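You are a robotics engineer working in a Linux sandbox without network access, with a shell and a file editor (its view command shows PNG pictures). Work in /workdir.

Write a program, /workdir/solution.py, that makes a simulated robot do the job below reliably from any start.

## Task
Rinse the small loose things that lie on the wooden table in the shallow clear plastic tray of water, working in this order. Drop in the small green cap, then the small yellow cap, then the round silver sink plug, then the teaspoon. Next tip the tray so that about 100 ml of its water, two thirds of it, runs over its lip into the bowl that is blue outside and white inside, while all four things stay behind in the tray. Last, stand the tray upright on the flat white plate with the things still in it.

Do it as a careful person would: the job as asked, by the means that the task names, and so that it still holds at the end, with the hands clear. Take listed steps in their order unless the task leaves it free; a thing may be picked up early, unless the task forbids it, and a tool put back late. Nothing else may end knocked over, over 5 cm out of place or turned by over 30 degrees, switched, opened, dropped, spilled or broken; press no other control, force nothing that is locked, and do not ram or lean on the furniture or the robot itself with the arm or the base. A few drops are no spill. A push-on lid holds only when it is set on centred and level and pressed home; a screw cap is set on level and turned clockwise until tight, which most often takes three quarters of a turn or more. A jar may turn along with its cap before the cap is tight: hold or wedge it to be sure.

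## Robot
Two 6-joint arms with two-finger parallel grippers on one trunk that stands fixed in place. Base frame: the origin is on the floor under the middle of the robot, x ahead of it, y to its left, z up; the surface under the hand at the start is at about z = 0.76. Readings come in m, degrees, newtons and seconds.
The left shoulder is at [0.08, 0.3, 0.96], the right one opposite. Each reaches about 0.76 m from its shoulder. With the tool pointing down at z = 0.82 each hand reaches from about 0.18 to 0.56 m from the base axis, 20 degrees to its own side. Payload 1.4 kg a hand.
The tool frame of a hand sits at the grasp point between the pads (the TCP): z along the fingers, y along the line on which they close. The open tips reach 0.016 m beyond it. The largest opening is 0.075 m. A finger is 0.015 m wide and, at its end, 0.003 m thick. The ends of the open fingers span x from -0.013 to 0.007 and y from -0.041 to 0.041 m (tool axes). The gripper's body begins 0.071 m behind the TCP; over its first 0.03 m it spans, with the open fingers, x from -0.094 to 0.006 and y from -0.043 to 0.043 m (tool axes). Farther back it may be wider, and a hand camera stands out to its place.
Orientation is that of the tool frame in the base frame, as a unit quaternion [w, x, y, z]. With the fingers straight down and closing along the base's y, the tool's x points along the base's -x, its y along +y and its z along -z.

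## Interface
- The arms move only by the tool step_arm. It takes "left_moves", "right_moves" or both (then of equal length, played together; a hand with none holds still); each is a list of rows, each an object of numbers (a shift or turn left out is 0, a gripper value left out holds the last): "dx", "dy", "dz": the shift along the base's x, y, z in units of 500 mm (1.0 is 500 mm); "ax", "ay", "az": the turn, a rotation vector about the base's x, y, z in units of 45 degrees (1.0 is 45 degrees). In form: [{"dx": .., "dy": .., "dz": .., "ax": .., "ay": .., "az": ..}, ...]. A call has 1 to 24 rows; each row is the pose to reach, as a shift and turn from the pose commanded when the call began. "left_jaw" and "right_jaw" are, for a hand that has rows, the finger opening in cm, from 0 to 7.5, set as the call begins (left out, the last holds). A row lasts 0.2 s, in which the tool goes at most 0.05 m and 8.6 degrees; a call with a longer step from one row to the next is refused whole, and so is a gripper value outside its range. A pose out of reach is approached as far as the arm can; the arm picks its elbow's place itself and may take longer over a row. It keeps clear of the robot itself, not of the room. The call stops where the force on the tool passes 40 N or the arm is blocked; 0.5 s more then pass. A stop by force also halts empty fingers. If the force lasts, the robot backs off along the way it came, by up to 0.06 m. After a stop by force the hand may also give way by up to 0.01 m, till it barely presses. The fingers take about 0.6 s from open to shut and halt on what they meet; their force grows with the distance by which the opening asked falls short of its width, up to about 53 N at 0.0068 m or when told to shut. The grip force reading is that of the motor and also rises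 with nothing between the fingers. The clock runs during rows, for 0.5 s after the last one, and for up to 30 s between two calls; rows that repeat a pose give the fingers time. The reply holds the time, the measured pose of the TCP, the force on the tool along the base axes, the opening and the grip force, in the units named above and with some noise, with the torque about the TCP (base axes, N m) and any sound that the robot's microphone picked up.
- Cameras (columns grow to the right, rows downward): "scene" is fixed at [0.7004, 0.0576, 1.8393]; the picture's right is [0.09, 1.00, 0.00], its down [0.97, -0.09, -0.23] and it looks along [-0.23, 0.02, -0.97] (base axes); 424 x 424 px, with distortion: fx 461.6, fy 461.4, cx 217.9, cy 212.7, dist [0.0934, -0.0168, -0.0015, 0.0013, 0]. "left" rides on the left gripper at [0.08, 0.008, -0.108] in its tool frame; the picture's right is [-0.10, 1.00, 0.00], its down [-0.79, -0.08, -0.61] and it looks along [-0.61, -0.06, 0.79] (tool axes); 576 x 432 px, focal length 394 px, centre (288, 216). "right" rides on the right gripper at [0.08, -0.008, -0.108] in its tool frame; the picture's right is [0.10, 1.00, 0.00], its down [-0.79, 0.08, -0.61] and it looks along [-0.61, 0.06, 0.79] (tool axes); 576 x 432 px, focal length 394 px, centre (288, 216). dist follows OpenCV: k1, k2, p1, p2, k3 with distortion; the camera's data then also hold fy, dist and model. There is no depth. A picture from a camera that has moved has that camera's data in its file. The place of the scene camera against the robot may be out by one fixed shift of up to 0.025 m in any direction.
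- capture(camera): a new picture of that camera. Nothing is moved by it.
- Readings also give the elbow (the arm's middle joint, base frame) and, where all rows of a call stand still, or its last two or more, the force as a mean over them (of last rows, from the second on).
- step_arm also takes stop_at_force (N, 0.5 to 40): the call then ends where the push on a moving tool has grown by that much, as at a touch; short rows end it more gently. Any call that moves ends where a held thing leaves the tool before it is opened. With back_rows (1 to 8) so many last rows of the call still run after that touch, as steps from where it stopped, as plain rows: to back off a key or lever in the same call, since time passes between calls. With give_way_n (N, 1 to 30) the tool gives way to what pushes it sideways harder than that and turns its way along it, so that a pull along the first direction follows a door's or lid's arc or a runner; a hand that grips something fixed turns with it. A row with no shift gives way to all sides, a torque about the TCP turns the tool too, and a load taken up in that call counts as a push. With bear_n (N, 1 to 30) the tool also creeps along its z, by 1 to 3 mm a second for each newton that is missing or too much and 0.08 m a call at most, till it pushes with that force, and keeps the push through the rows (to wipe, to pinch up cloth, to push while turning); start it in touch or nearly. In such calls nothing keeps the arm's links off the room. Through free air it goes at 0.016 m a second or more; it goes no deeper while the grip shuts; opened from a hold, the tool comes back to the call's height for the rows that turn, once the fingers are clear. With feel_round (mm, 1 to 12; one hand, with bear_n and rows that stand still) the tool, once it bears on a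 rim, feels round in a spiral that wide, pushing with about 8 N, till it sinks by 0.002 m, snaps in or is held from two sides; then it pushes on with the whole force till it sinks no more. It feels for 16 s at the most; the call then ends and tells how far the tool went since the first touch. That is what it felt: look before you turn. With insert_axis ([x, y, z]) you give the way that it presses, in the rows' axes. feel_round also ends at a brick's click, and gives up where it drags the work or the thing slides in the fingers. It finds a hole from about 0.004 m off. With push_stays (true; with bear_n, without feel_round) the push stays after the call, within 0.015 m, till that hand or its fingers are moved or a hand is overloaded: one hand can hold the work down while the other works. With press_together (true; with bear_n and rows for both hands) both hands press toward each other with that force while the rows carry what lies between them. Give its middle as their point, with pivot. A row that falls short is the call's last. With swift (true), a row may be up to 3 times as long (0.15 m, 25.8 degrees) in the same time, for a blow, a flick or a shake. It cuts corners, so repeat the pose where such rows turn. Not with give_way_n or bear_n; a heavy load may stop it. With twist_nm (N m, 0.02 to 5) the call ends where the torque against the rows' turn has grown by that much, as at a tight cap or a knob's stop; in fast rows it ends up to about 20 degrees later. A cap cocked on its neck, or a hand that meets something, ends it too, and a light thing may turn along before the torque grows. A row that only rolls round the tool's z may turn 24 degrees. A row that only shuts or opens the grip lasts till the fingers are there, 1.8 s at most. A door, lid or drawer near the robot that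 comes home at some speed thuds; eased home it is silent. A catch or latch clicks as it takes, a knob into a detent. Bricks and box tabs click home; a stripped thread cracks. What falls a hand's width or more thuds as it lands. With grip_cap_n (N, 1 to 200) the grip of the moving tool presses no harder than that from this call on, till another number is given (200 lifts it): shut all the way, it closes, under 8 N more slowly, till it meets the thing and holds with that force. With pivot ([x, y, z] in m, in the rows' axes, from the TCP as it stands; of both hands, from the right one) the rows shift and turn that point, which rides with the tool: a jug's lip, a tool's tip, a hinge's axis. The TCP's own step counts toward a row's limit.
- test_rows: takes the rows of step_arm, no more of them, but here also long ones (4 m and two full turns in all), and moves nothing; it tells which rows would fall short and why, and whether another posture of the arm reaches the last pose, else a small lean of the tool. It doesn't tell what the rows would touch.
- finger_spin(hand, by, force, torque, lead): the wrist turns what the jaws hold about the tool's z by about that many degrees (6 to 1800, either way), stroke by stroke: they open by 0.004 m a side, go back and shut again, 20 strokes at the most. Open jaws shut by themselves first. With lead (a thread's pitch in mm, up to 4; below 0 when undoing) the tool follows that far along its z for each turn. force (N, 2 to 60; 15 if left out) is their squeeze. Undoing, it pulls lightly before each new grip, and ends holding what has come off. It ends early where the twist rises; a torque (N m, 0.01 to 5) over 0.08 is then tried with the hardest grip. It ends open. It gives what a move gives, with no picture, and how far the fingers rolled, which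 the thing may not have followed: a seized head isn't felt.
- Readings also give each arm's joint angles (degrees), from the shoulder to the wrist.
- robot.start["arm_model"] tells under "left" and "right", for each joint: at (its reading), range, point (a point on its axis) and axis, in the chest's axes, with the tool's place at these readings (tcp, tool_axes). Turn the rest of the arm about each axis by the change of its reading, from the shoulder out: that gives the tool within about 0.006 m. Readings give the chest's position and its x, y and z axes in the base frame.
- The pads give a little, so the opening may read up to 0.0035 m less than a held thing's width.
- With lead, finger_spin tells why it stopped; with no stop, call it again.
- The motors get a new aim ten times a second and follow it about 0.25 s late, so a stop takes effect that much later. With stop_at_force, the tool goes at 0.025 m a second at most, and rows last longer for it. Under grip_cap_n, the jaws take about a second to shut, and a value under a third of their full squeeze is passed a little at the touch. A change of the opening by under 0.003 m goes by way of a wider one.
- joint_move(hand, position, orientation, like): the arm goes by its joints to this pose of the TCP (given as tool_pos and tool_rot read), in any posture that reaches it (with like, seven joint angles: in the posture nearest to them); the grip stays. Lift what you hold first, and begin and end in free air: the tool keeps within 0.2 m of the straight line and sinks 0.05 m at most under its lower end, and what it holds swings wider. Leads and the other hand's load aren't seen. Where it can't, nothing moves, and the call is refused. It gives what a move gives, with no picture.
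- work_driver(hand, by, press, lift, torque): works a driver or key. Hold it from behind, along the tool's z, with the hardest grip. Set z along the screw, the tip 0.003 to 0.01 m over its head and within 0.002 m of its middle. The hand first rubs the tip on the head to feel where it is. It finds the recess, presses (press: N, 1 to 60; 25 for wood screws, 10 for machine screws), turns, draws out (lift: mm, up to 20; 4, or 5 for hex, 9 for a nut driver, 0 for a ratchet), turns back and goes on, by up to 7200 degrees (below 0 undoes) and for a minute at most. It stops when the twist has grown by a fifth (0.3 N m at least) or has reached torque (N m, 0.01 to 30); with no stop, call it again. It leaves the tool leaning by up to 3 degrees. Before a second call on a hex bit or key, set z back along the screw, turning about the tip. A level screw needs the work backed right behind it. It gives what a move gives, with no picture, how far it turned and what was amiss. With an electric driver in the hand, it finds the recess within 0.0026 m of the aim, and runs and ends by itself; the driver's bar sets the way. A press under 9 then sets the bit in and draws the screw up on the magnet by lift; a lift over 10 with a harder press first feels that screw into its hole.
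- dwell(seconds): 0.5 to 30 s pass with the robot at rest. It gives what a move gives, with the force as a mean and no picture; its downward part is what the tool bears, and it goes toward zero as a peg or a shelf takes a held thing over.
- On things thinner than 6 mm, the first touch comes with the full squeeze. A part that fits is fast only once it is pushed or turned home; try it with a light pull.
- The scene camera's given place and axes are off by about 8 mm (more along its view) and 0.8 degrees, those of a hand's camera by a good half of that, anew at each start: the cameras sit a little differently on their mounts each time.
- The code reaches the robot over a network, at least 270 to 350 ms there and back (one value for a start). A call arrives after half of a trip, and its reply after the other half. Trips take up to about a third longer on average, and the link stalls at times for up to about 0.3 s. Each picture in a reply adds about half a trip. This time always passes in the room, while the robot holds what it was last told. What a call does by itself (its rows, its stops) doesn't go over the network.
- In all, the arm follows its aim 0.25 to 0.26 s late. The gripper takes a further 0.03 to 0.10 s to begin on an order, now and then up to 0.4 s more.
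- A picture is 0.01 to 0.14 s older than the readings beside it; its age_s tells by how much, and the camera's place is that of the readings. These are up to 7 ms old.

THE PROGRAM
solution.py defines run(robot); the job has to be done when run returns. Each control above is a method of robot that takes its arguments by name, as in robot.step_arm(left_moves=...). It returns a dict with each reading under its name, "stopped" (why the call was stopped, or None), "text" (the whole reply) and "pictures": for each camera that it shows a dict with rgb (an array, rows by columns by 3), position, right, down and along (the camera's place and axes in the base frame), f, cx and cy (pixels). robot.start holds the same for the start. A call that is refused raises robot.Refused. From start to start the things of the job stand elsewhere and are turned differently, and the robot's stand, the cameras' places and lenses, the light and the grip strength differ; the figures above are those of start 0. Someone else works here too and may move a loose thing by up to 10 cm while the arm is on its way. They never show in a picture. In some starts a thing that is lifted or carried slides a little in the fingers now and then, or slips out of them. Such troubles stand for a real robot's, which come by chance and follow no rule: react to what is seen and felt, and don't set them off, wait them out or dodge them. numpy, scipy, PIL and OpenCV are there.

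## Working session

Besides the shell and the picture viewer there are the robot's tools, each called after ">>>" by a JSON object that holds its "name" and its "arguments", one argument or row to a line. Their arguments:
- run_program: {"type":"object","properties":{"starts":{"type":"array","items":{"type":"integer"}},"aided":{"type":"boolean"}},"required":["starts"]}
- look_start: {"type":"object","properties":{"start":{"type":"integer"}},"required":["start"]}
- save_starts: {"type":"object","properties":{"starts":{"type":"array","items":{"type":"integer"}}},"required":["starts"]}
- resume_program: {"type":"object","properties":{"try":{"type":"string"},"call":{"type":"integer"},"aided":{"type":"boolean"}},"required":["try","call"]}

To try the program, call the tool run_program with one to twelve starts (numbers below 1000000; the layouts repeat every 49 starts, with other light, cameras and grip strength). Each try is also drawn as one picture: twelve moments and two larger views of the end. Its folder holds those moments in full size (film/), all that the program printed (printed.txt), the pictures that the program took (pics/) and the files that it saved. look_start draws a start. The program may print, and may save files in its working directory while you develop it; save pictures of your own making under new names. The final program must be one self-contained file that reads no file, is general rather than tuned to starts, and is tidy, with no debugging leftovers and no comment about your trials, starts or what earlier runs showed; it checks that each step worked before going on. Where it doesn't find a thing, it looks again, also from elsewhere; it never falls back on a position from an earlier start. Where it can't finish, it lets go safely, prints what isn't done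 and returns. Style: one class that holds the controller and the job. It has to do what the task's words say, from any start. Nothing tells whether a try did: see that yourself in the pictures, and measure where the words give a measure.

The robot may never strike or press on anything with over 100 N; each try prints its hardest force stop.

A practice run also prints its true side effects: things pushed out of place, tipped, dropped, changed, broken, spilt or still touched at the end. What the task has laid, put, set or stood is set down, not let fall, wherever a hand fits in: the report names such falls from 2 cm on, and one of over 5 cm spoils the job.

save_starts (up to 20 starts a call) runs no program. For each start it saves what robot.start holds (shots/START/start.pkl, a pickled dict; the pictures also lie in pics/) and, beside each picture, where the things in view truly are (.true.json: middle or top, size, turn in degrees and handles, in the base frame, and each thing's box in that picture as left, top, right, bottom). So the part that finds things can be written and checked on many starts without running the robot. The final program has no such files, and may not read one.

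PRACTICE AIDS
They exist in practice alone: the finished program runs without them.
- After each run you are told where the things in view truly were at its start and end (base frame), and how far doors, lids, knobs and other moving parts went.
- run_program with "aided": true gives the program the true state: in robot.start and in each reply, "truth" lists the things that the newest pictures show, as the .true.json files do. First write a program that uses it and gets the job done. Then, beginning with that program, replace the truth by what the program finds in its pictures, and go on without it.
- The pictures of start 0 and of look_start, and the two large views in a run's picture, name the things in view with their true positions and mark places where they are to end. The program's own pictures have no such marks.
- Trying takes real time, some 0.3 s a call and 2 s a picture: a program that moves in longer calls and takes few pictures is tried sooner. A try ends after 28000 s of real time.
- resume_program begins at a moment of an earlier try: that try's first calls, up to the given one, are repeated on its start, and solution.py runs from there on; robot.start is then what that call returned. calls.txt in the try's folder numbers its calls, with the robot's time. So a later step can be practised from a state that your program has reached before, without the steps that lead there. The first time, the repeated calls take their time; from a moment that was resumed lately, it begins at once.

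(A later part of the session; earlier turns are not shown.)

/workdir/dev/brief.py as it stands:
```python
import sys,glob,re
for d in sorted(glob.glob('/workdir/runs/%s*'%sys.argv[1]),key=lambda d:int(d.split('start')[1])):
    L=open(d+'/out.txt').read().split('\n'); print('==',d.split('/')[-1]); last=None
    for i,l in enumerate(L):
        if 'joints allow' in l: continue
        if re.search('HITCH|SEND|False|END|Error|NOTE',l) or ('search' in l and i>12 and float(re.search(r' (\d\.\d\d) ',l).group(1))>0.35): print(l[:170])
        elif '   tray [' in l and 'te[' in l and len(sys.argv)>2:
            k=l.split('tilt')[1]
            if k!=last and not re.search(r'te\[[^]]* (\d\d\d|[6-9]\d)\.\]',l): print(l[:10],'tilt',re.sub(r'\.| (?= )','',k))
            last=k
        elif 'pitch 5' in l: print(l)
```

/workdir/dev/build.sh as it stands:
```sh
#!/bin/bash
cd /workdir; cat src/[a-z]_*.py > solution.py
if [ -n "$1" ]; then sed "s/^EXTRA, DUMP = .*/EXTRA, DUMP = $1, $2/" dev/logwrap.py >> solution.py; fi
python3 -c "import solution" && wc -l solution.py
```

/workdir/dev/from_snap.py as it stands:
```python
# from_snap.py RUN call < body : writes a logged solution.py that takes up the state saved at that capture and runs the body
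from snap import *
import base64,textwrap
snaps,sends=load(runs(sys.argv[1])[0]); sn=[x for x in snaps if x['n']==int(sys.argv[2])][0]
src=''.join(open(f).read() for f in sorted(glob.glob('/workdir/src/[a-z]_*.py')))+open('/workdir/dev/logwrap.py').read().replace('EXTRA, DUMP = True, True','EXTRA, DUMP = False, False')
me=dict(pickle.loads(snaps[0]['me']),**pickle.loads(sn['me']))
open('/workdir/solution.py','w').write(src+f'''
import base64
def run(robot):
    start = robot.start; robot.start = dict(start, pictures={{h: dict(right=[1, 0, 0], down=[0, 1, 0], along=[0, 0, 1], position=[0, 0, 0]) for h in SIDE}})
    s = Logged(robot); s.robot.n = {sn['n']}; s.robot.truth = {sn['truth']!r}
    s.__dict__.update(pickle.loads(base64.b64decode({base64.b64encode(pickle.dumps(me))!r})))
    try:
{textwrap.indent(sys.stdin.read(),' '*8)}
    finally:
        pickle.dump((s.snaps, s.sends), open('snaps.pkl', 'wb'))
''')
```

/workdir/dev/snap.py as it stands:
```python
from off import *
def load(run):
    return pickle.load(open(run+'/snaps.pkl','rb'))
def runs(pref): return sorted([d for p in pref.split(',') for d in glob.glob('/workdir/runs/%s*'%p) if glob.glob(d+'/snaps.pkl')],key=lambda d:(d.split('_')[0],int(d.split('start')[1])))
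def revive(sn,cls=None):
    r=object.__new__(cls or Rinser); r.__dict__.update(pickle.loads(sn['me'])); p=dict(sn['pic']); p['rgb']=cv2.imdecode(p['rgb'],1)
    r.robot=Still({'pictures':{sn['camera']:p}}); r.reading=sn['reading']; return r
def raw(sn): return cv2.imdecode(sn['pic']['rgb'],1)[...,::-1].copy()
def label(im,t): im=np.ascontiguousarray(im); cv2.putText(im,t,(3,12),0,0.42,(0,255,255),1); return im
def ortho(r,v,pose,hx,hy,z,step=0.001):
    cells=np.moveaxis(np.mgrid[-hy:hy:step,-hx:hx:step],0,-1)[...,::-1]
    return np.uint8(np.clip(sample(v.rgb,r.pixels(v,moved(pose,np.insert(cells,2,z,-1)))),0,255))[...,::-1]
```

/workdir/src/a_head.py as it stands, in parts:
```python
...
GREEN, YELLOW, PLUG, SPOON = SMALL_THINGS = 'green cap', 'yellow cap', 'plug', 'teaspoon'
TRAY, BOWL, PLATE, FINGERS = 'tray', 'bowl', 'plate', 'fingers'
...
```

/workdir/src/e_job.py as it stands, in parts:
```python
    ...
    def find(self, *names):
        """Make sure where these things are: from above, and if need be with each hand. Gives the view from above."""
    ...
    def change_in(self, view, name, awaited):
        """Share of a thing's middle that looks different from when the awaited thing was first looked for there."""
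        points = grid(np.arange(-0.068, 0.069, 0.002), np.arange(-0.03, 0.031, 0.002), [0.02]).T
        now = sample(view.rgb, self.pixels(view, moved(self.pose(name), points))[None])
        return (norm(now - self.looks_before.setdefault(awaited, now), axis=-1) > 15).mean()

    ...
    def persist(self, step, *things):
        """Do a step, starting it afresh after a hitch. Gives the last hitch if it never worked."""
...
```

>>> {"name": "run_program", "arguments": {
  "starts": [117,167],
  "aided": true
}}

```text
start 117: the program ran to its end; ended at 104 s after 52 calls; force stops 0; side effects: none; picture: runs/036_start117/film.png
truly, at the start (base frame, m): lid middle [0.52, -0.06, 0.765], turned -180.0 degrees; food box top [0.544, 0.069, 0.764], turned 86.0 degrees; lid middle [0.42, -0.06, 0.766], turned -180.0 degrees; plug middle [0.377, -0.173, 0.773], turned 75.0 degrees; teaspoon middle [0.472, -0.245, 0.767], turned 80.0 degrees; food box middle [0.544, 0.069, 0.79], turned 86.0 degrees; cereal bowl middle [0.408, 0.254, 0.794], turned 93.0 degrees; side plate middle [0.63, 0.28, 0.77], turned -180.0 degrees; rice cake pack middle [0.65, -0.15, 0.784], turned -175.0 degrees; carrot middle [0.67, -0.42, 0.778], turned -80.0 degrees; ginger root middle [0.66, 0.1, 0.774], turned -110.0 degrees; film tail middle [0.64, -0.038, 0.771], turned to -0.0 degrees (shut 0.0, open -110.0); cucumber middle [0.62, 0.605, 0.783], turned -88.0 degrees; onion middle [0.811, -0.314, 0.799], turned -70.0 degrees; tomato middle [0.816, 0.194, 0.785], turned -79.0 degrees
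truly, at the end (base frame, m): lid middle [0.52, -0.06, 0.765], turned -180.0 degrees; food box top [0.544, 0.069, 0.764], turned 86.0 degrees; lid middle [0.42, -0.06, 0.766], turned -180.0 degrees; plug middle [0.544, 0.069, 0.782], turned 143.0 degrees; teaspoon middle [0.472, -0.245, 0.767], turned 80.0 degrees; food box middle [0.544, 0.069, 0.79], turned 86.0 degrees; cereal bowl middle [0.408, 0.254, 0.794], turned 93.0 degrees; side plate middle [0.63, 0.28, 0.77], turned -180.0 degrees
truly, parts that move: film tail turns from 0 (shut) to -110 (open) degrees: -0 at the start, -0 to -0 on the way, -0 at the end
Done: the tray stands on the plate, and the bowl shows about 0 ml.

start 167: the program ran to its end; ended at 140 s after 67 calls; force stops 0; side effects: none; picture: runs/036_start167/film.png
truly, at the start (base frame, m): lid middle [0.57, -0.11, 0.765], turned -180.0 degrees; food box top [0.532, 0.021, 0.764], turned 164.0 degrees; lid middle [0.47, -0.11, 0.766], turned -180.0 degrees; plug middle [0.421, -0.282, 0.773], turned -39.0 degrees; teaspoon middle [0.592, -0.233, 0.767], turned -95.0 degrees; food box middle [0.532, 0.021, 0.79], turned 164.0 degrees; cereal bowl middle [0.448, 0.239, 0.794], turned -167.0 degrees; side plate middle [0.67, 0.22, 0.77], turned 0.0 degrees; rice cake pack middle [0.7, -0.2, 0.784], turned -175.0 degrees; film tail middle [0.69, -0.088, 0.771], turned to -0.0 degrees (shut 0.0, open -110.0); cucumber middle [0.67, 0.555, 0.783], turned -88.0 degrees; carrot middle [0.72, -0.47, 0.778], turned -80.0 degrees; ginger root middle [0.71, 0.05, 0.774], turned -110.0 degrees; carrot middle [0.74, 0.59, 0.776], turned -86.0 degrees
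truly, at the end (base frame, m): lid middle [0.57, -0.11, 0.765], turned -180.0 degrees; food box top [0.532, 0.022, 0.764], turned 164.0 degrees; lid middle [0.47, -0.11, 0.766], turned -180.0 degrees; plug middle [0.534, 0.021, 0.777], turned -66.0 degrees; teaspoon middle [0.592, -0.233, 0.767], turned -95.0 degrees; food box middle [0.532, 0.022, 0.79], turned 164.0 degrees; cereal bowl middle [0.448, 0.239, 0.794], turned -167.0 degrees; side plate middle [0.67, 0.22, 0.77], turned 0.0 degrees
truly, parts that move: film tail turns from 0 (shut) to -110 (open) degrees: -0 at the start, -0 to -0 on the way, -0 at the end
Done: the tray stands on the plate, and the bowl shows about 0 ml.
```

```bash
cd /workdir && python3 dev/brief.py 036 | cut -c1-120; cd dev; python3 from_snap.py 014_start54 115 <<'E'
for step in ((s.rinse, SPOON), (s.pour,), (s.stand_on_plate,), (s.check_result,)):
    if step[0] == s.pour: s.change_in(s.find(PLATE), PLATE, TRAY)
    print(s.persist(*step))
E
```

```text
== 036_start117
 52 102.3 END real 119
== 036_start167
 21  50.3 HITCH RuntimeError('the plug is nowhere to be seen')
 26  57.5   search plug 0.96 [ 418. -290.]
 67 138.5 END real 119
```

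>>> {"name": "resume_program", "arguments": {
  "try": "014_start54",
  "call": 115,
  "aided": true
}}

```text
start 54: the program ran to its end; ended at 369 s after 59 calls; force stops 0; side effects: none; picture: runs/037_start54/film.png
truly, at the start (base frame, m): lid middle [0.62, -0.16, 0.765], turned -180.0 degrees; food box top [0.508, -0.024, 0.764], turned 99.0 degrees; lid middle [0.52, -0.16, 0.766], turned -180.0 degrees; plug middle [0.5, -0.31, 0.773], turned 28.0 degrees; teaspoon middle [0.647, -0.325, 0.767], turned 107.0 degrees; food box middle [0.508, -0.024, 0.79], turned 99.0 degrees; cereal bowl middle [0.525, 0.256, 0.794], turned -87.0 degrees; side plate middle [0.73, 0.18, 0.77], turned -180.0 degrees; rice cake pack middle [0.75, -0.25, 0.784], turned -175.0 degrees; film tail middle [0.74, -0.138, 0.771], turned to -0.0 degrees (shut 0.0, open -110.0); cucumber middle [0.72, 0.505, 0.783], turned -88.0 degrees
truly, at the end (base frame, m): food box top [0.73, 0.186, 0.773], turned 141.0 degrees; plug middle [0.751, 0.168, 0.798], turned 113.0 degrees; teaspoon middle [0.742, 0.196, 0.798], turned -42.0 degrees; food box middle [0.731, 0.185, 0.799], turned 141.0 degrees; cereal bowl middle [0.525, 0.256, 0.794], turned -87.0 degrees; side plate middle [0.73, 0.18, 0.77], turned -180.0 degrees
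truly, parts that move: film tail turns from 0 (shut) to -110 (open) degrees: -0 at the start, -4.2 to -0 on the way, -4.2 at the end
None
None
None
None
```

```bash
cd /workdir && grep -v "look\|search\|change" runs/037_start54/out.txt | cut -c1-170 | uniq -f3 | head -40
```

```text
116 239.0    tray [0.508, -0.024, 0.79] yaw 99.0 tilt 0 | gr[-33.  -2.   9.] t0 ye[31. -2. 11.] t0 pl[ 3. -1. 30.] t3
116 239.0 GRIP teaspoon right q [  4.  61.  62.  33. -31. -51.] real 11279
119 248.8 still teaspoon True [-3.6  1.2 -1. ] y1 -> [-6.6 -6.5 -1. ] y-3
121 254.3 settle r [ 5.1  9.1 41.1] -> 2 [-0.3  3.1 -1.3] [0.5 0.  0.4]
125 260.2 settle r [1.4 1.7 1.2] -> 3 [1.3 1.1 1. ] [ 0.4 -0.4  0.1]
126 262.3 shut 0.0042 32.2
131 271.1    tray [0.508, -0.024, 0.79] yaw 99.0 tilt 0 | gr[-33.  -2.   9.] t0 ye[31. -2. 11.] t0 pl[ 3. -1. 30.] t3 te[  1. -14.  91.] t157 y176
131 271.1 still tray True [-2.6 -2.9  0.5] y-1 -> [-2.4 -3.1  0.5] y-1 held [-2.2 -5.3  2. ] y3 tilt 157
133 274.6 settle r [-0.7 -0.2 13.4] -> 2 [-1.2 -0.3 -0.2] [ 0.2 -0.2  0. ]
134 276.3 settle r [-1.2 -0.3 21.8] -> 1 [0.2 1.  2.8] [-0.   0.1  0.2]
139 286.5    tray [0.508, -0.024, 0.79] yaw 99.0 tilt 0 | gr[-33.  -2.   9.] t0 ye[31. -2. 11.] t0 pl[ 3. -1. 30.] t3 te[  0. -17.  35.] t164 y178
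141 286.5 GRIP tray left q [-32.  39.  99.   7. -18. -44.] real 11327
144 295.0    tray [0.508, -0.024, 0.79] yaw 99.0 tilt 0 | gr[-33.  -2.   9.] t0 ye[31. -2. 11.] t0 pl[ 3. -1. 30.] t3 te[  0. -17.  35.] t164 y178
144 295.0 still tray True [-2.6 -3.   0.5] y-1 -> [-2.5 -3.   0.5] y-1
145 297.8 settle l [ 2.9 -2.8 39.5] -> 1 [-0.2 -0.5  0.5] [-0.3 -0.4  0.2]
149 303.2 settle l [-1.1  2.9 16. ] -> 3 [0.5 0.3 0.1] [ 0.1 -0.2 -0. ]
150 305.3 shut 0.0061 52.1
154 317.1    tray [0.54, 0.327, 0.909] yaw 81.0 tilt 5 | pl[-1. -0. 30.] t7 te[ 1. 14. 29.] t174 y-2
154 317.1 still bowl True [-2.3 -3.2  0. ] -> [-2.2 -3.5  0. ] held [-4.3 -4.1  1.9] y-1 tilt 5
155 321.7 pitch 30.0 roll 0.5 lip [ -1.4 -17.1 124.6] open 0.0061 real 11417
156 325.7 pitch 41.3 roll -0.3 lip [ -3.4 -24.6 115.5] open 0.0061 real 11472
157 329.8 pitch 53.1 roll -1.2 lip [ -2.6 -29.4 104.1] open 0.0058 real 11526
161 343.6    tray [0.516, -0.025, 0.916] yaw 98.0 tilt 6 | pl[26.  0. 30.] t4 te[ 1. 15. 31.] t173 y-2
161 343.6 NOTE water 105
164 350.9    tray [0.727, 0.184, 0.843] yaw 141.0 tilt 5 | pl[26. -1. 31.] t3 te[ 1. 14. 30.] t172 y-3
164 350.9 still plate True [-3.3 -4.4  0. ] -> [-3.  -4.6  0. ] held [-2.6 -6.6  2.2] y-1 tilt 5
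165 353.3 settle l [-0.   0.4 32.8] -> 1 [1.4 1.4 2.3] [-0.  -0.  -0.2]
174 368.7    tray [0.731, 0.185, 0.799] yaw 141.0 tilt 2 | pl[-26.   1.  29.] t5 te[ -2. -15.  29.] t179 y177
174 368.7 NOTE water 105
```

```bash
cd /workdir && dev/build.sh False False; awk 'length>120{print FILENAME": "FNR}' src/*.py; python3 -m pyflakes solution.py 2>&1 | head -3
```

```text
1065 solution.py
python3.13: No module named pyflakes
```

>>> {"name": "run_program", "arguments": {
  "starts": [132,133,134,135,104,98,101,112,100,116,129,137],
  "aided": true
}}

```text
start 132: the program ran to its end; ended at 280 s after 135 calls; force stops 0; side effects: none; picture: runs/038_start132/film.png
truly, at the start (base frame, m): lid middle [0.62, -0.06, 0.765], turned -180.0 degrees; food box top [0.502, 0.072, 0.764], turned 90.0 degrees; lid middle [0.52, -0.06, 0.766], turned -180.0 degrees; plug middle [0.513, -0.291, 0.773], turned 168.0 degrees; teaspoon middle [0.633, -0.266, 0.767], turned 69.0 degrees; food box middle [0.502, 0.072, 0.79], turned 90.0 degrees; cereal bowl middle [0.498, 0.319, 0.794], turned 20.0 degrees; side plate middle [0.73, 0.28, 0.77], turned -180.0 degrees; rice cake pack middle [0.75, -0.15, 0.784], turned -175.0 degrees; carrot middle [0.77, -0.42, 0.778], turned -80.0 degrees; ginger root middle [0.76, 0.1, 0.774], turned -110.0 degrees; film tail middle [0.74, -0.038, 0.771], turned to -0.0 degrees (shut 0.0, open -110.0)
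truly, at the end (base frame, m): lid middle [0.771, 0.247, 0.776], turned -150.0 degrees; food box top [0.727, 0.281, 0.773], turned 140.0 degrees; lid middle [0.73, 0.255, 0.778], turned -169.0 degrees; plug middle [0.756, 0.257, 0.797], turned -58.0 degrees; teaspoon middle [0.738, 0.289, 0.79], turned 142.0 degrees; food box middle [0.728, 0.281, 0.799], turned 140.0 degrees; cereal bowl middle [0.498, 0.319, 0.794], turned 20.0 degrees; side plate middle [0.73, 0.28, 0.77], turned 180.0 degrees
truly, parts that move: film tail turns from 0 (shut) to -110 (open) degrees: -0 at the start, -0 to -0 on the way, -0 at the end
Done: the tray stands on the plate, and the bowl shows about 102 ml.

start 133: the program ran to its end; ended at 323 s after 148 calls; force stops 0; side effects: none; picture: runs/038_start133/film.png
truly, at the start (base frame, m): lid middle [0.57, -0.06, 0.765], turned -180.0 degrees; food box top [0.545, 0.017, 0.764], turned 178.0 degrees; lid middle [0.47, -0.06, 0.766], turned -180.0 degrees; plug middle [0.415, -0.253, 0.773], turned 34.0 degrees; teaspoon middle [0.546, -0.16, 0.767], turned 6.0 degrees; food box middle [0.545, 0.017, 0.79], turned 178.0 degrees; cereal bowl middle [0.46, 0.372, 0.794], turned 14.0 degrees; side plate middle [0.68, 0.28, 0.77], turned -180.0 degrees; rice cake pack middle [0.7, -0.15, 0.784], turned -175.0 degrees; carrot middle [0.72, -0.42, 0.778], turned -80.0 degrees; ginger root middle [0.71, 0.1, 0.774], turned -110.0 degrees; film tail middle [0.69, -0.038, 0.771], turned to -0.0 degrees (shut 0.0, open -110.0); cucumber middle [0.67, 0.605, 0.783], turned -88.0 degrees
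truly, at the end (base frame, m): lid middle [0.7, 0.287, 0.777], turned 147.0 degrees; food box top [0.676, 0.282, 0.773], turned -159.0 degrees; lid middle [0.726, 0.302, 0.778], turned 147.0 degrees; plug middle [0.71, 0.294, 0.798], turned 50.0 degrees; teaspoon middle [0.674, 0.299, 0.792], turned 19.0 degrees; food box middle [0.677, 0.282, 0.799], turned -159.0 degrees; cereal bowl middle [0.46, 0.372, 0.794], turned 14.0 degrees; side plate middle [0.68, 0.28, 0.77], turned -180.0 degrees
truly, parts that move: film tail turns from 0 (shut) to -110 (open) degrees: -0 at the start, -0 to -0 on the way, -0 at the end
Done: the tray stands on the plate, and the bowl shows about 112 ml.

start 134: the program ran to its end; ended at 286 s after 133 calls; force stops 0; side effects: none; picture: runs/038_start134/film.png
truly, at the start (base frame, m): lid middle [0.62, -0.11, 0.765], turned -180.0 degrees; food box top [0.562, 0.046, 0.764], turned 176.0 degrees; lid middle [0.52, -0.11, 0.766], turned -180.0 degrees; plug middle [0.475, -0.236, 0.773], turned 24.0 degrees; teaspoon middle [0.594, -0.3, 0.767], turned 106.0 degrees; food box middle [0.562, 0.046, 0.79], turned 176.0 degrees; cereal bowl middle [0.501, 0.217, 0.794], turned -11.0 degrees; side plate middle [0.73, 0.23, 0.77], turned -180.0 degrees; rice cake pack middle [0.75, -0.2, 0.784], turned -175.0 degrees; film tail middle [0.74, -0.088, 0.771], turned to -0.0 degrees (shut 0.0, open -110.0); cucumber middle [0.72, 0.555, 0.783], turned -88.0 degrees; carrot middle [0.77, -0.47, 0.778], turned -80.0 degrees
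truly, at the end (base frame, m): lid middle [0.708, 0.225, 0.777], turned -98.0 degrees; food box top [0.726, 0.23, 0.772], turned -171.0 degrees; lid middle [0.76, 0.238, 0.78], turned -166.0 degrees; plug middle [0.749, 0.235, 0.8], turned 23.0 degrees; teaspoon middle [0.723, 0.244, 0.79], turned -168.0 degrees; food box middle [0.725, 0.23, 0.798], turned -171.0 degrees; cereal bowl middle [0.501, 0.217, 0.794], turned -11.0 degrees; side plate middle [0.725, 0.229, 0.77], turned 180.0 degrees
truly, parts that move: film tail turns from 0 (shut) to -110 (open) degrees: -0 at the start, -0 to -0 on the way, -0 at the end
Done: the tray stands on the plate, and the bowl shows about 105 ml.

start 135: the program ran to its end; ended at 280 s after 137 calls; force stops 0; side effects: none; picture: runs/038_start135/film.png
truly, at the start (base frame, m): lid middle [0.57, -0.06, 0.765], turned -180.0 degrees; food box top [0.515, 0.07, 0.764], turned 149.0 degrees; lid middle [0.47, -0.06, 0.766], turned -180.0 degrees; plug middle [0.412, -0.212, 0.773], turned -103.0 degrees; teaspoon middle [0.573, -0.166, 0.767], turned -43.0 degrees; food box middle [0.515, 0.07, 0.79], turned 149.0 degrees; cereal bowl middle [0.44, 0.297, 0.794], turned 26.0 degrees; side plate middle [0.68, 0.28, 0.77], turned -180.0 degrees; rice cake pack middle [0.7, -0.15, 0.784], turned -175.0 degrees; carrot middle [0.72, -0.42, 0.778], turned -80.0 degrees; ginger root middle [0.71, 0.1, 0.774], turned -110.0 degrees; film tail middle [0.69, -0.038, 0.771], turned to -0.0 degrees (shut 0.0, open -110.0); cucumber middle [0.67, 0.605, 0.783], turned -88.0 degrees
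truly, at the end (base frame, m): lid middle [0.652, 0.295, 0.779], turned -160.0 degrees; food box top [0.676, 0.281, 0.773], turned 149.0 degrees; lid middle [0.705, 0.243, 0.778], turned -156.0 degrees; plug middle [0.676, 0.281, 0.794], turned -120.0 degrees; teaspoon middle [0.685, 0.293, 0.791], turned -35.0 degrees; food box middle [0.677, 0.281, 0.799], turned 149.0 degrees; cereal bowl middle [0.44, 0.297, 0.794], turned 26.0 degrees; side plate middle [0.68, 0.28, 0.77], turned -180.0 degrees
truly, parts that move: film tail turns from 0 (shut) to -110 (open) degrees: -0 at the start, -0 to -0 on the way, -0 at the end
Done: the tray stands on the plate, and the bowl shows about 101 ml.

start 104: the program ran to its end; ended at 301 s after 137 calls; force stops 0; side effects: none; picture: runs/038_start104/film.png
truly, at the start (base frame, m): lid middle [0.57, -0.11, 0.765], turned -180.0 degrees; food box top [0.535, 0.011, 0.764], turned -11.0 degrees; lid middle [0.47, -0.11, 0.766], turned -180.0 degrees; plug middle [0.518, -0.288, 0.773], turned -53.0 degrees; teaspoon middle [0.628, -0.172, 0.767], turned -90.0 degrees; food box middle [0.535, 0.011, 0.79], turned -11.0 degrees; cereal bowl middle [0.476, 0.233, 0.794], turned 171.0 degrees; side plate middle [0.68, 0.23, 0.77], turned -180.0 degrees; rice cake pack middle [0.7, -0.2, 0.784], turned -175.0 degrees; film tail middle [0.69, -0.088, 0.771], turned to -0.0 degrees (shut 0.0, open -110.0); carrot middle [0.72, -0.47, 0.778], turned -80.0 degrees; cucumber middle [0.67, 0.555, 0.783], turned -88.0 degrees; ginger root middle [0.71, 0.05, 0.774], turned -110.0 degrees
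truly, at the end (base frame, m): lid middle [0.71, 0.265, 0.78], turned -179.0 degrees; food box top [0.679, 0.231, 0.774], turned 22.0 degrees; lid middle [0.731, 0.245, 0.78], turned -169.0 degrees; plug middle [0.71, 0.245, 0.8], turned 77.0 degrees; teaspoon middle [0.683, 0.219, 0.792], turned -159.0 degrees; food box middle [0.679, 0.231, 0.8], turned 22.0 degrees; cereal bowl middle [0.476, 0.233, 0.794], turned 171.0 degrees; side plate middle [0.68, 0.23, 0.77], turned 180.0 degrees
truly, parts that move: film tail turns from 0 (shut) to -110 (open) degrees: -0 at the start, -0 to -0 on the way, -0 at the end
Done: the tray stands on the plate, and the bowl shows about 110 ml.

start 98: the program ran to its end; ended at 304 s after 141 calls; force stops 0; side effects: none; picture: runs/038_start98/film.png
truly, at the start (base frame, m): lid middle [0.57, -0.01, 0.765], turned -180.0 degrees; food box top [0.528, 0.114, 0.764], turned -22.0 degrees; lid middle [0.47, -0.01, 0.766], turned -180.0 degrees; plug middle [0.487, -0.201, 0.773], turned 62.0 degrees; teaspoon middle [0.607, -0.127, 0.767], turned -96.0 degrees; food box middle [0.528, 0.114, 0.79], turned -22.0 degrees; cereal bowl middle [0.463, 0.304, 0.794], turned -158.0 degrees; side plate middle [0.68, 0.33, 0.77], turned -180.0 degrees; ginger root middle [0.71, 0.15, 0.774], turned -110.0 degrees; carrot middle [0.72, -0.37, 0.778], turned -80.0 degrees; rice cake pack middle [0.7, -0.1, 0.784], turned -175.0 degrees; film tail middle [0.69, 0.012, 0.771], turned to -0.0 degrees (shut 0.0, open -110.0)
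truly, at the end (base frame, m): food box top [0.678, 0.326, 0.774], turned -27.0 degrees; lid middle [0.723, 0.295, 0.781], turned -176.0 degrees; plug middle [0.685, 0.323, 0.794], turned 38.0 degrees; teaspoon middle [0.683, 0.339, 0.789], turned 154.0 degrees; food box middle [0.678, 0.327, 0.8], turned -27.0 degrees; cereal bowl middle [0.463, 0.304, 0.794], turned -158.0 degrees; side plate middle [0.68, 0.33, 0.77], turned -180.0 degrees
truly, parts that move: film tail turns from 0 (shut) to -110 (open) degrees: -0 at the start, -0 to -0 on the way, -0 at the end
Done: the tray stands on the plate, and the bowl shows about 96 ml.

start 101: the program ran to its end; ended at 317 s after 151 calls; force stops 0; side effects: none; picture: runs/038_start101/film.png
truly, at the start (base frame, m): lid middle [0.62, -0.11, 0.765], turned -180.0 degrees; food box top [0.521, 0.083, 0.764], turned -97.0 degrees; lid middle [0.52, -0.11, 0.766], turned -180.0 degrees; plug middle [0.531, -0.335, 0.773], turned -77.0 degrees; teaspoon middle [0.622, -0.275, 0.767], turned 78.0 degrees; food box middle [0.521, 0.083, 0.79], turned -97.0 degrees; cereal bowl middle [0.49, 0.295, 0.794], turned -169.0 degrees; side plate middle [0.73, 0.23, 0.77], turned -180.0 degrees; rice cake pack middle [0.75, -0.2, 0.784], turned -175.0 degrees; film tail middle [0.74, -0.088, 0.771], turned to -0.0 degrees (shut 0.0, open -110.0); cucumber middle [0.72, 0.555, 0.783], turned -88.0 degrees; carrot middle [0.77, -0.47, 0.778], turned -80.0 degrees
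truly, at the end (base frame, m): lid middle [0.696, 0.216, 0.779], turned 85.0 degrees; food box top [0.727, 0.227, 0.773], turned -160.0 degrees; lid middle [0.764, 0.245, 0.778], turned 128.0 degrees; plug middle [0.727, 0.228, 0.798], turned -56.0 degrees; teaspoon middle [0.734, 0.214, 0.794], turned 22.0 degrees; food box middle [0.728, 0.227, 0.799], turned -160.0 degrees; cereal bowl middle [0.49, 0.295, 0.794], turned -169.0 degrees; side plate middle [0.73, 0.23, 0.77], turned -180.0 degrees
truly, parts that move: film tail turns from 0 (shut) to -110 (open) degrees: -0 at the start, -0 to -0 on the way, -0 at the end
Done: the tray stands on the plate, and the bowl shows about 93 ml.

start 112: the program ran to its end; ended at 294 s after 141 calls; force stops 0; side effects: none; picture: runs/038_start112/film.png
truly, at the start (base frame, m): lid middle [0.62, -0.11, 0.765], turned -180.0 degrees; food box top [0.524, 0.041, 0.764], turned -25.0 degrees; lid middle [0.52, -0.11, 0.766], turned -180.0 degrees; plug middle [0.532, -0.286, 0.773], turned -2.0 degrees; teaspoon middle [0.514, -0.17, 0.767], turned -6.0 degrees; food box middle [0.524, 0.041, 0.79], turned -25.0 degrees; cereal bowl middle [0.538, 0.212, 0.794], turned 178.0 degrees; side plate middle [0.73, 0.23, 0.77], turned -180.0 degrees; rice cake pack middle [0.75, -0.2, 0.784], turned -175.0 degrees; film tail middle [0.74, -0.088, 0.771], turned to -0.0 degrees (shut 0.0, open -110.0); cucumber middle [0.72, 0.555, 0.783], turned -88.0 degrees; carrot middle [0.77, -0.47, 0.778], turned -80.0 degrees
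truly, at the end (base frame, m): lid middle [0.703, 0.249, 0.78], turned -152.0 degrees; food box top [0.727, 0.228, 0.774], turned -43.0 degrees; lid middle [0.759, 0.203, 0.78], turned 145.0 degrees; plug middle [0.725, 0.232, 0.8], turned -4.0 degrees; teaspoon middle [0.738, 0.238, 0.794], turned -48.0 degrees; food box middle [0.729, 0.23, 0.8], turned -43.0 degrees; cereal bowl middle [0.538, 0.212, 0.794], turned 178.0 degrees; side plate middle [0.73, 0.23, 0.77], turned 180.0 degrees
truly, parts that move: film tail turns from 0 (shut) to -110 (open) degrees: -0 at the start, -0 to -0 on the way, -0 at the end
Done: the tray stands on the plate, and the bowl shows about 100 ml.

start 100: the program ran to its end; ended at 302 s after 148 calls; force stops 0; side effects: none; picture: runs/038_start100/film.png
truly, at the start (base frame, m): lid middle [0.67, -0.11, 0.765], turned -180.0 degrees; food box top [0.533, 0.027, 0.764], turned 10.0 degrees; lid middle [0.57, -0.11, 0.766], turned -180.0 degrees; plug middle [0.506, -0.214, 0.773], turned -62.0 degrees; teaspoon middle [0.669, -0.274, 0.767], turned -35.0 degrees; food box middle [0.533, 0.027, 0.79], turned 10.0 degrees; cereal bowl middle [0.557, 0.224, 0.794], turned -16.0 degrees; side plate middle [0.78, 0.23, 0.77], turned -180.0 degrees; rice cake pack middle [0.8, -0.2, 0.784], turned -175.0 degrees
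truly, at the end (base frame, m): lid middle [0.816, 0.257, 0.776], turned -151.0 degrees; food box top [0.769, 0.228, 0.774], turned 31.0 degrees; lid middle [0.742, 0.202, 0.783], turned -157.0 degrees; plug middle [0.777, 0.233, 0.793], turned -85.0 degrees; teaspoon middle [0.762, 0.241, 0.794], turned 30.0 degrees; food box middle [0.77, 0.228, 0.8], turned 31.0 degrees; cereal bowl middle [0.557, 0.224, 0.794], turned -16.0 degrees; side plate middle [0.78, 0.23, 0.77], turned -180.0 degrees
truly, parts that move: film tail turns from 0 (shut) to -110 (open) degrees: -0 at the start, -0 to -0 on the way, -0 at the end
Done: the tray stands on the plate, and the bowl shows about 105 ml.

start 116: the program ran to its end; ended at 302 s after 146 calls; force stops 0; side effects: none; picture: runs/038_start116/film.png
truly, at the start (base frame, m): lid middle [0.67, -0.11, 0.765], turned -180.0 degrees; food box top [0.537, 0.005, 0.764], turned 2.0 degrees; lid middle [0.57, -0.11, 0.766], turned -180.0 degrees; plug middle [0.519, -0.28, 0.773], turned 147.0 degrees; teaspoon middle [0.667, -0.229, 0.767], turned -124.0 degrees; food box middle [0.537, 0.005, 0.79], turned 2.0 degrees; cereal bowl middle [0.584, 0.231, 0.794], turned 83.0 degrees; side plate middle [0.78, 0.23, 0.77], turned -180.0 degrees; rice cake pack middle [0.8, -0.2, 0.784], turned -175.0 degrees
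truly, at the end (base frame, m): lid middle [0.82, 0.251, 0.777], turned -174.0 degrees; food box top [0.769, 0.227, 0.774], turned 28.0 degrees; lid middle [0.753, 0.227, 0.781], turned -121.0 degrees; plug middle [0.798, 0.244, 0.794], turned 170.0 degrees; teaspoon middle [0.776, 0.218, 0.791], turned -152.0 degrees; food box middle [0.771, 0.228, 0.8], turned 28.0 degrees; cereal bowl middle [0.584, 0.231, 0.794], turned 83.0 degrees; side plate middle [0.78, 0.23, 0.77], turned 180.0 degrees
truly, parts that move: film tail turns from 0 (shut) to -110 (open) degrees: -0 at the start, -0 to -0 on the way, -0 at the end
Done: the tray stands on the plate, and the bowl shows about 108 ml.

start 129: the program ran to its end; ended at 291 s after 138 calls; force stops 0; side effects: none; picture: runs/038_start129/film.png
truly, at the start (base frame, m): lid middle [0.62, -0.16, 0.765], turned -180.0 degrees; food box top [0.572, -0.036, 0.764], turned -173.0 degrees; lid middle [0.52, -0.16, 0.766], turned -180.0 degrees; plug middle [0.458, -0.313, 0.773], turned 68.0 degrees; teaspoon middle [0.609, -0.355, 0.767], turned 102.0 degrees; food box middle [0.572, -0.036, 0.79], turned -173.0 degrees; cereal bowl middle [0.479, 0.291, 0.794], turned 94.0 degrees; side plate middle [0.733, 0.174, 0.77], turned 3.0 degrees; rice cake pack middle [0.75, -0.25, 0.784], turned -175.0 degrees; film tail middle [0.74, -0.138, 0.771], turned to -0.0 degrees (shut 0.0, open -110.0); cucumber middle [0.72, 0.505, 0.783], turned -88.0 degrees
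truly, at the end (base frame, m): lid middle [0.735, 0.149, 0.778], turned -176.0 degrees; food box top [0.731, 0.17, 0.773], turned -151.0 degrees; lid middle [0.782, 0.189, 0.777], turned -161.0 degrees; plug middle [0.759, 0.188, 0.796], turned -179.0 degrees; teaspoon middle [0.727, 0.183, 0.791], turned -152.0 degrees; food box middle [0.732, 0.17, 0.799], turned -151.0 degrees; cereal bowl middle [0.479, 0.291, 0.794], turned 94.0 degrees; side plate middle [0.733, 0.174, 0.77], turned 3.0 degrees
truly, parts that move: film tail turns from 0 (shut) to -110 (open) degrees: -0 at the start, -0 to -0 on the way, -0 at the end
Done: the tray stands on the plate, and the bowl shows about 105 ml.

start 137: the program ran to its end; ended at 302 s after 143 calls; force stops 0; side effects: none; picture: runs/038_start137/film.png
truly, at the start (base frame, m): lid middle [0.62, -0.16, 0.765], turned -180.0 degrees; food box top [0.565, -0.041, 0.764], turned -161.0 degrees; lid middle [0.52, -0.16, 0.766], turned -180.0 degrees; plug middle [0.559, -0.341, 0.773], turned 34.0 degrees; teaspoon middle [0.595, -0.227, 0.767], turned -18.0 degrees; food box middle [0.565, -0.041, 0.79], turned -161.0 degrees; cereal bowl middle [0.503, 0.139, 0.794], turned 162.0 degrees; side plate middle [0.73, 0.18, 0.77], turned -180.0 degrees; rice cake pack middle [0.75, -0.25, 0.784], turned -175.0 degrees; film tail middle [0.74, -0.138, 0.771], turned to -0.0 degrees (shut 0.0, open -110.0); cucumber middle [0.72, 0.505, 0.783], turned -88.0 degrees
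truly, at the end (base frame, m): lid middle [0.676, 0.168, 0.78], turned 176.0 degrees; food box top [0.725, 0.176, 0.773], turned -171.0 degrees; lid middle [0.765, 0.182, 0.778], turned 99.0 degrees; plug middle [0.721, 0.175, 0.798], turned 57.0 degrees; teaspoon middle [0.722, 0.191, 0.794], turned 9.0 degrees; food box middle [0.726, 0.177, 0.799], turned -171.0 degrees; cereal bowl middle [0.503, 0.139, 0.794], turned 162.0 degrees; side plate middle [0.73, 0.18, 0.77], turned -180.0 degrees
truly, parts that move: film tail turns from 0 (shut) to -110 (open) degrees: -0 at the start, -0 to -0 on the way, -0 at the end
Done: the tray stands on the plate, and the bowl shows about 98 ml.
```

```bash
cd /workdir; python3 dev/brief.py 038 | grep -v "NOTE\|END\|pitch\|still tray False\|search plug 0.[34]" | cut -c1-140
```

```text
== 038_start98
== 038_start100
== 038_start101
 89 178.1 still teaspoon False [-13.6   0.8   0. ] y0 -> [-59.3 -42.3   0. ] y6
 89 178.1 HITCH RuntimeError('the teaspoon is not where it was')
 92 186.1   search teaspoon 0.78 [ 656. -230.]
== 038_start104
== 038_start112
 79 155.7   search plug 0.50 [ 748. -264.]
104 203.4 HITCH RuntimeError('the tray is not where it was')
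== 038_start116
== 038_start129
== 038_start132
== 038_start133
 84 167.6 still teaspoon False [-3.2  7.7  0. ] y-0 -> [-23.2 -73.3   0. ] y-6
 84 167.6 HITCH RuntimeError('the teaspoon is not where it was')
 87 173.6   search teaspoon 0.65 [560. -70.]
131 286.6 still plate False [-4.9  7.3  0. ] -> [-4.9  7.2  0. ] held [-4.3  5.4 -0.6] y-1 tilt 1
== 038_start134
== 038_start135
== 038_start137
 64 132.1 still plug False [ 2.  -4.8  0.5] -> [-11.9  65.2   0.5]
 64 132.1 HITCH RuntimeError('the plug is not where it was')
 67 137.9   search plug 0.65 [ 574. -416.]
```

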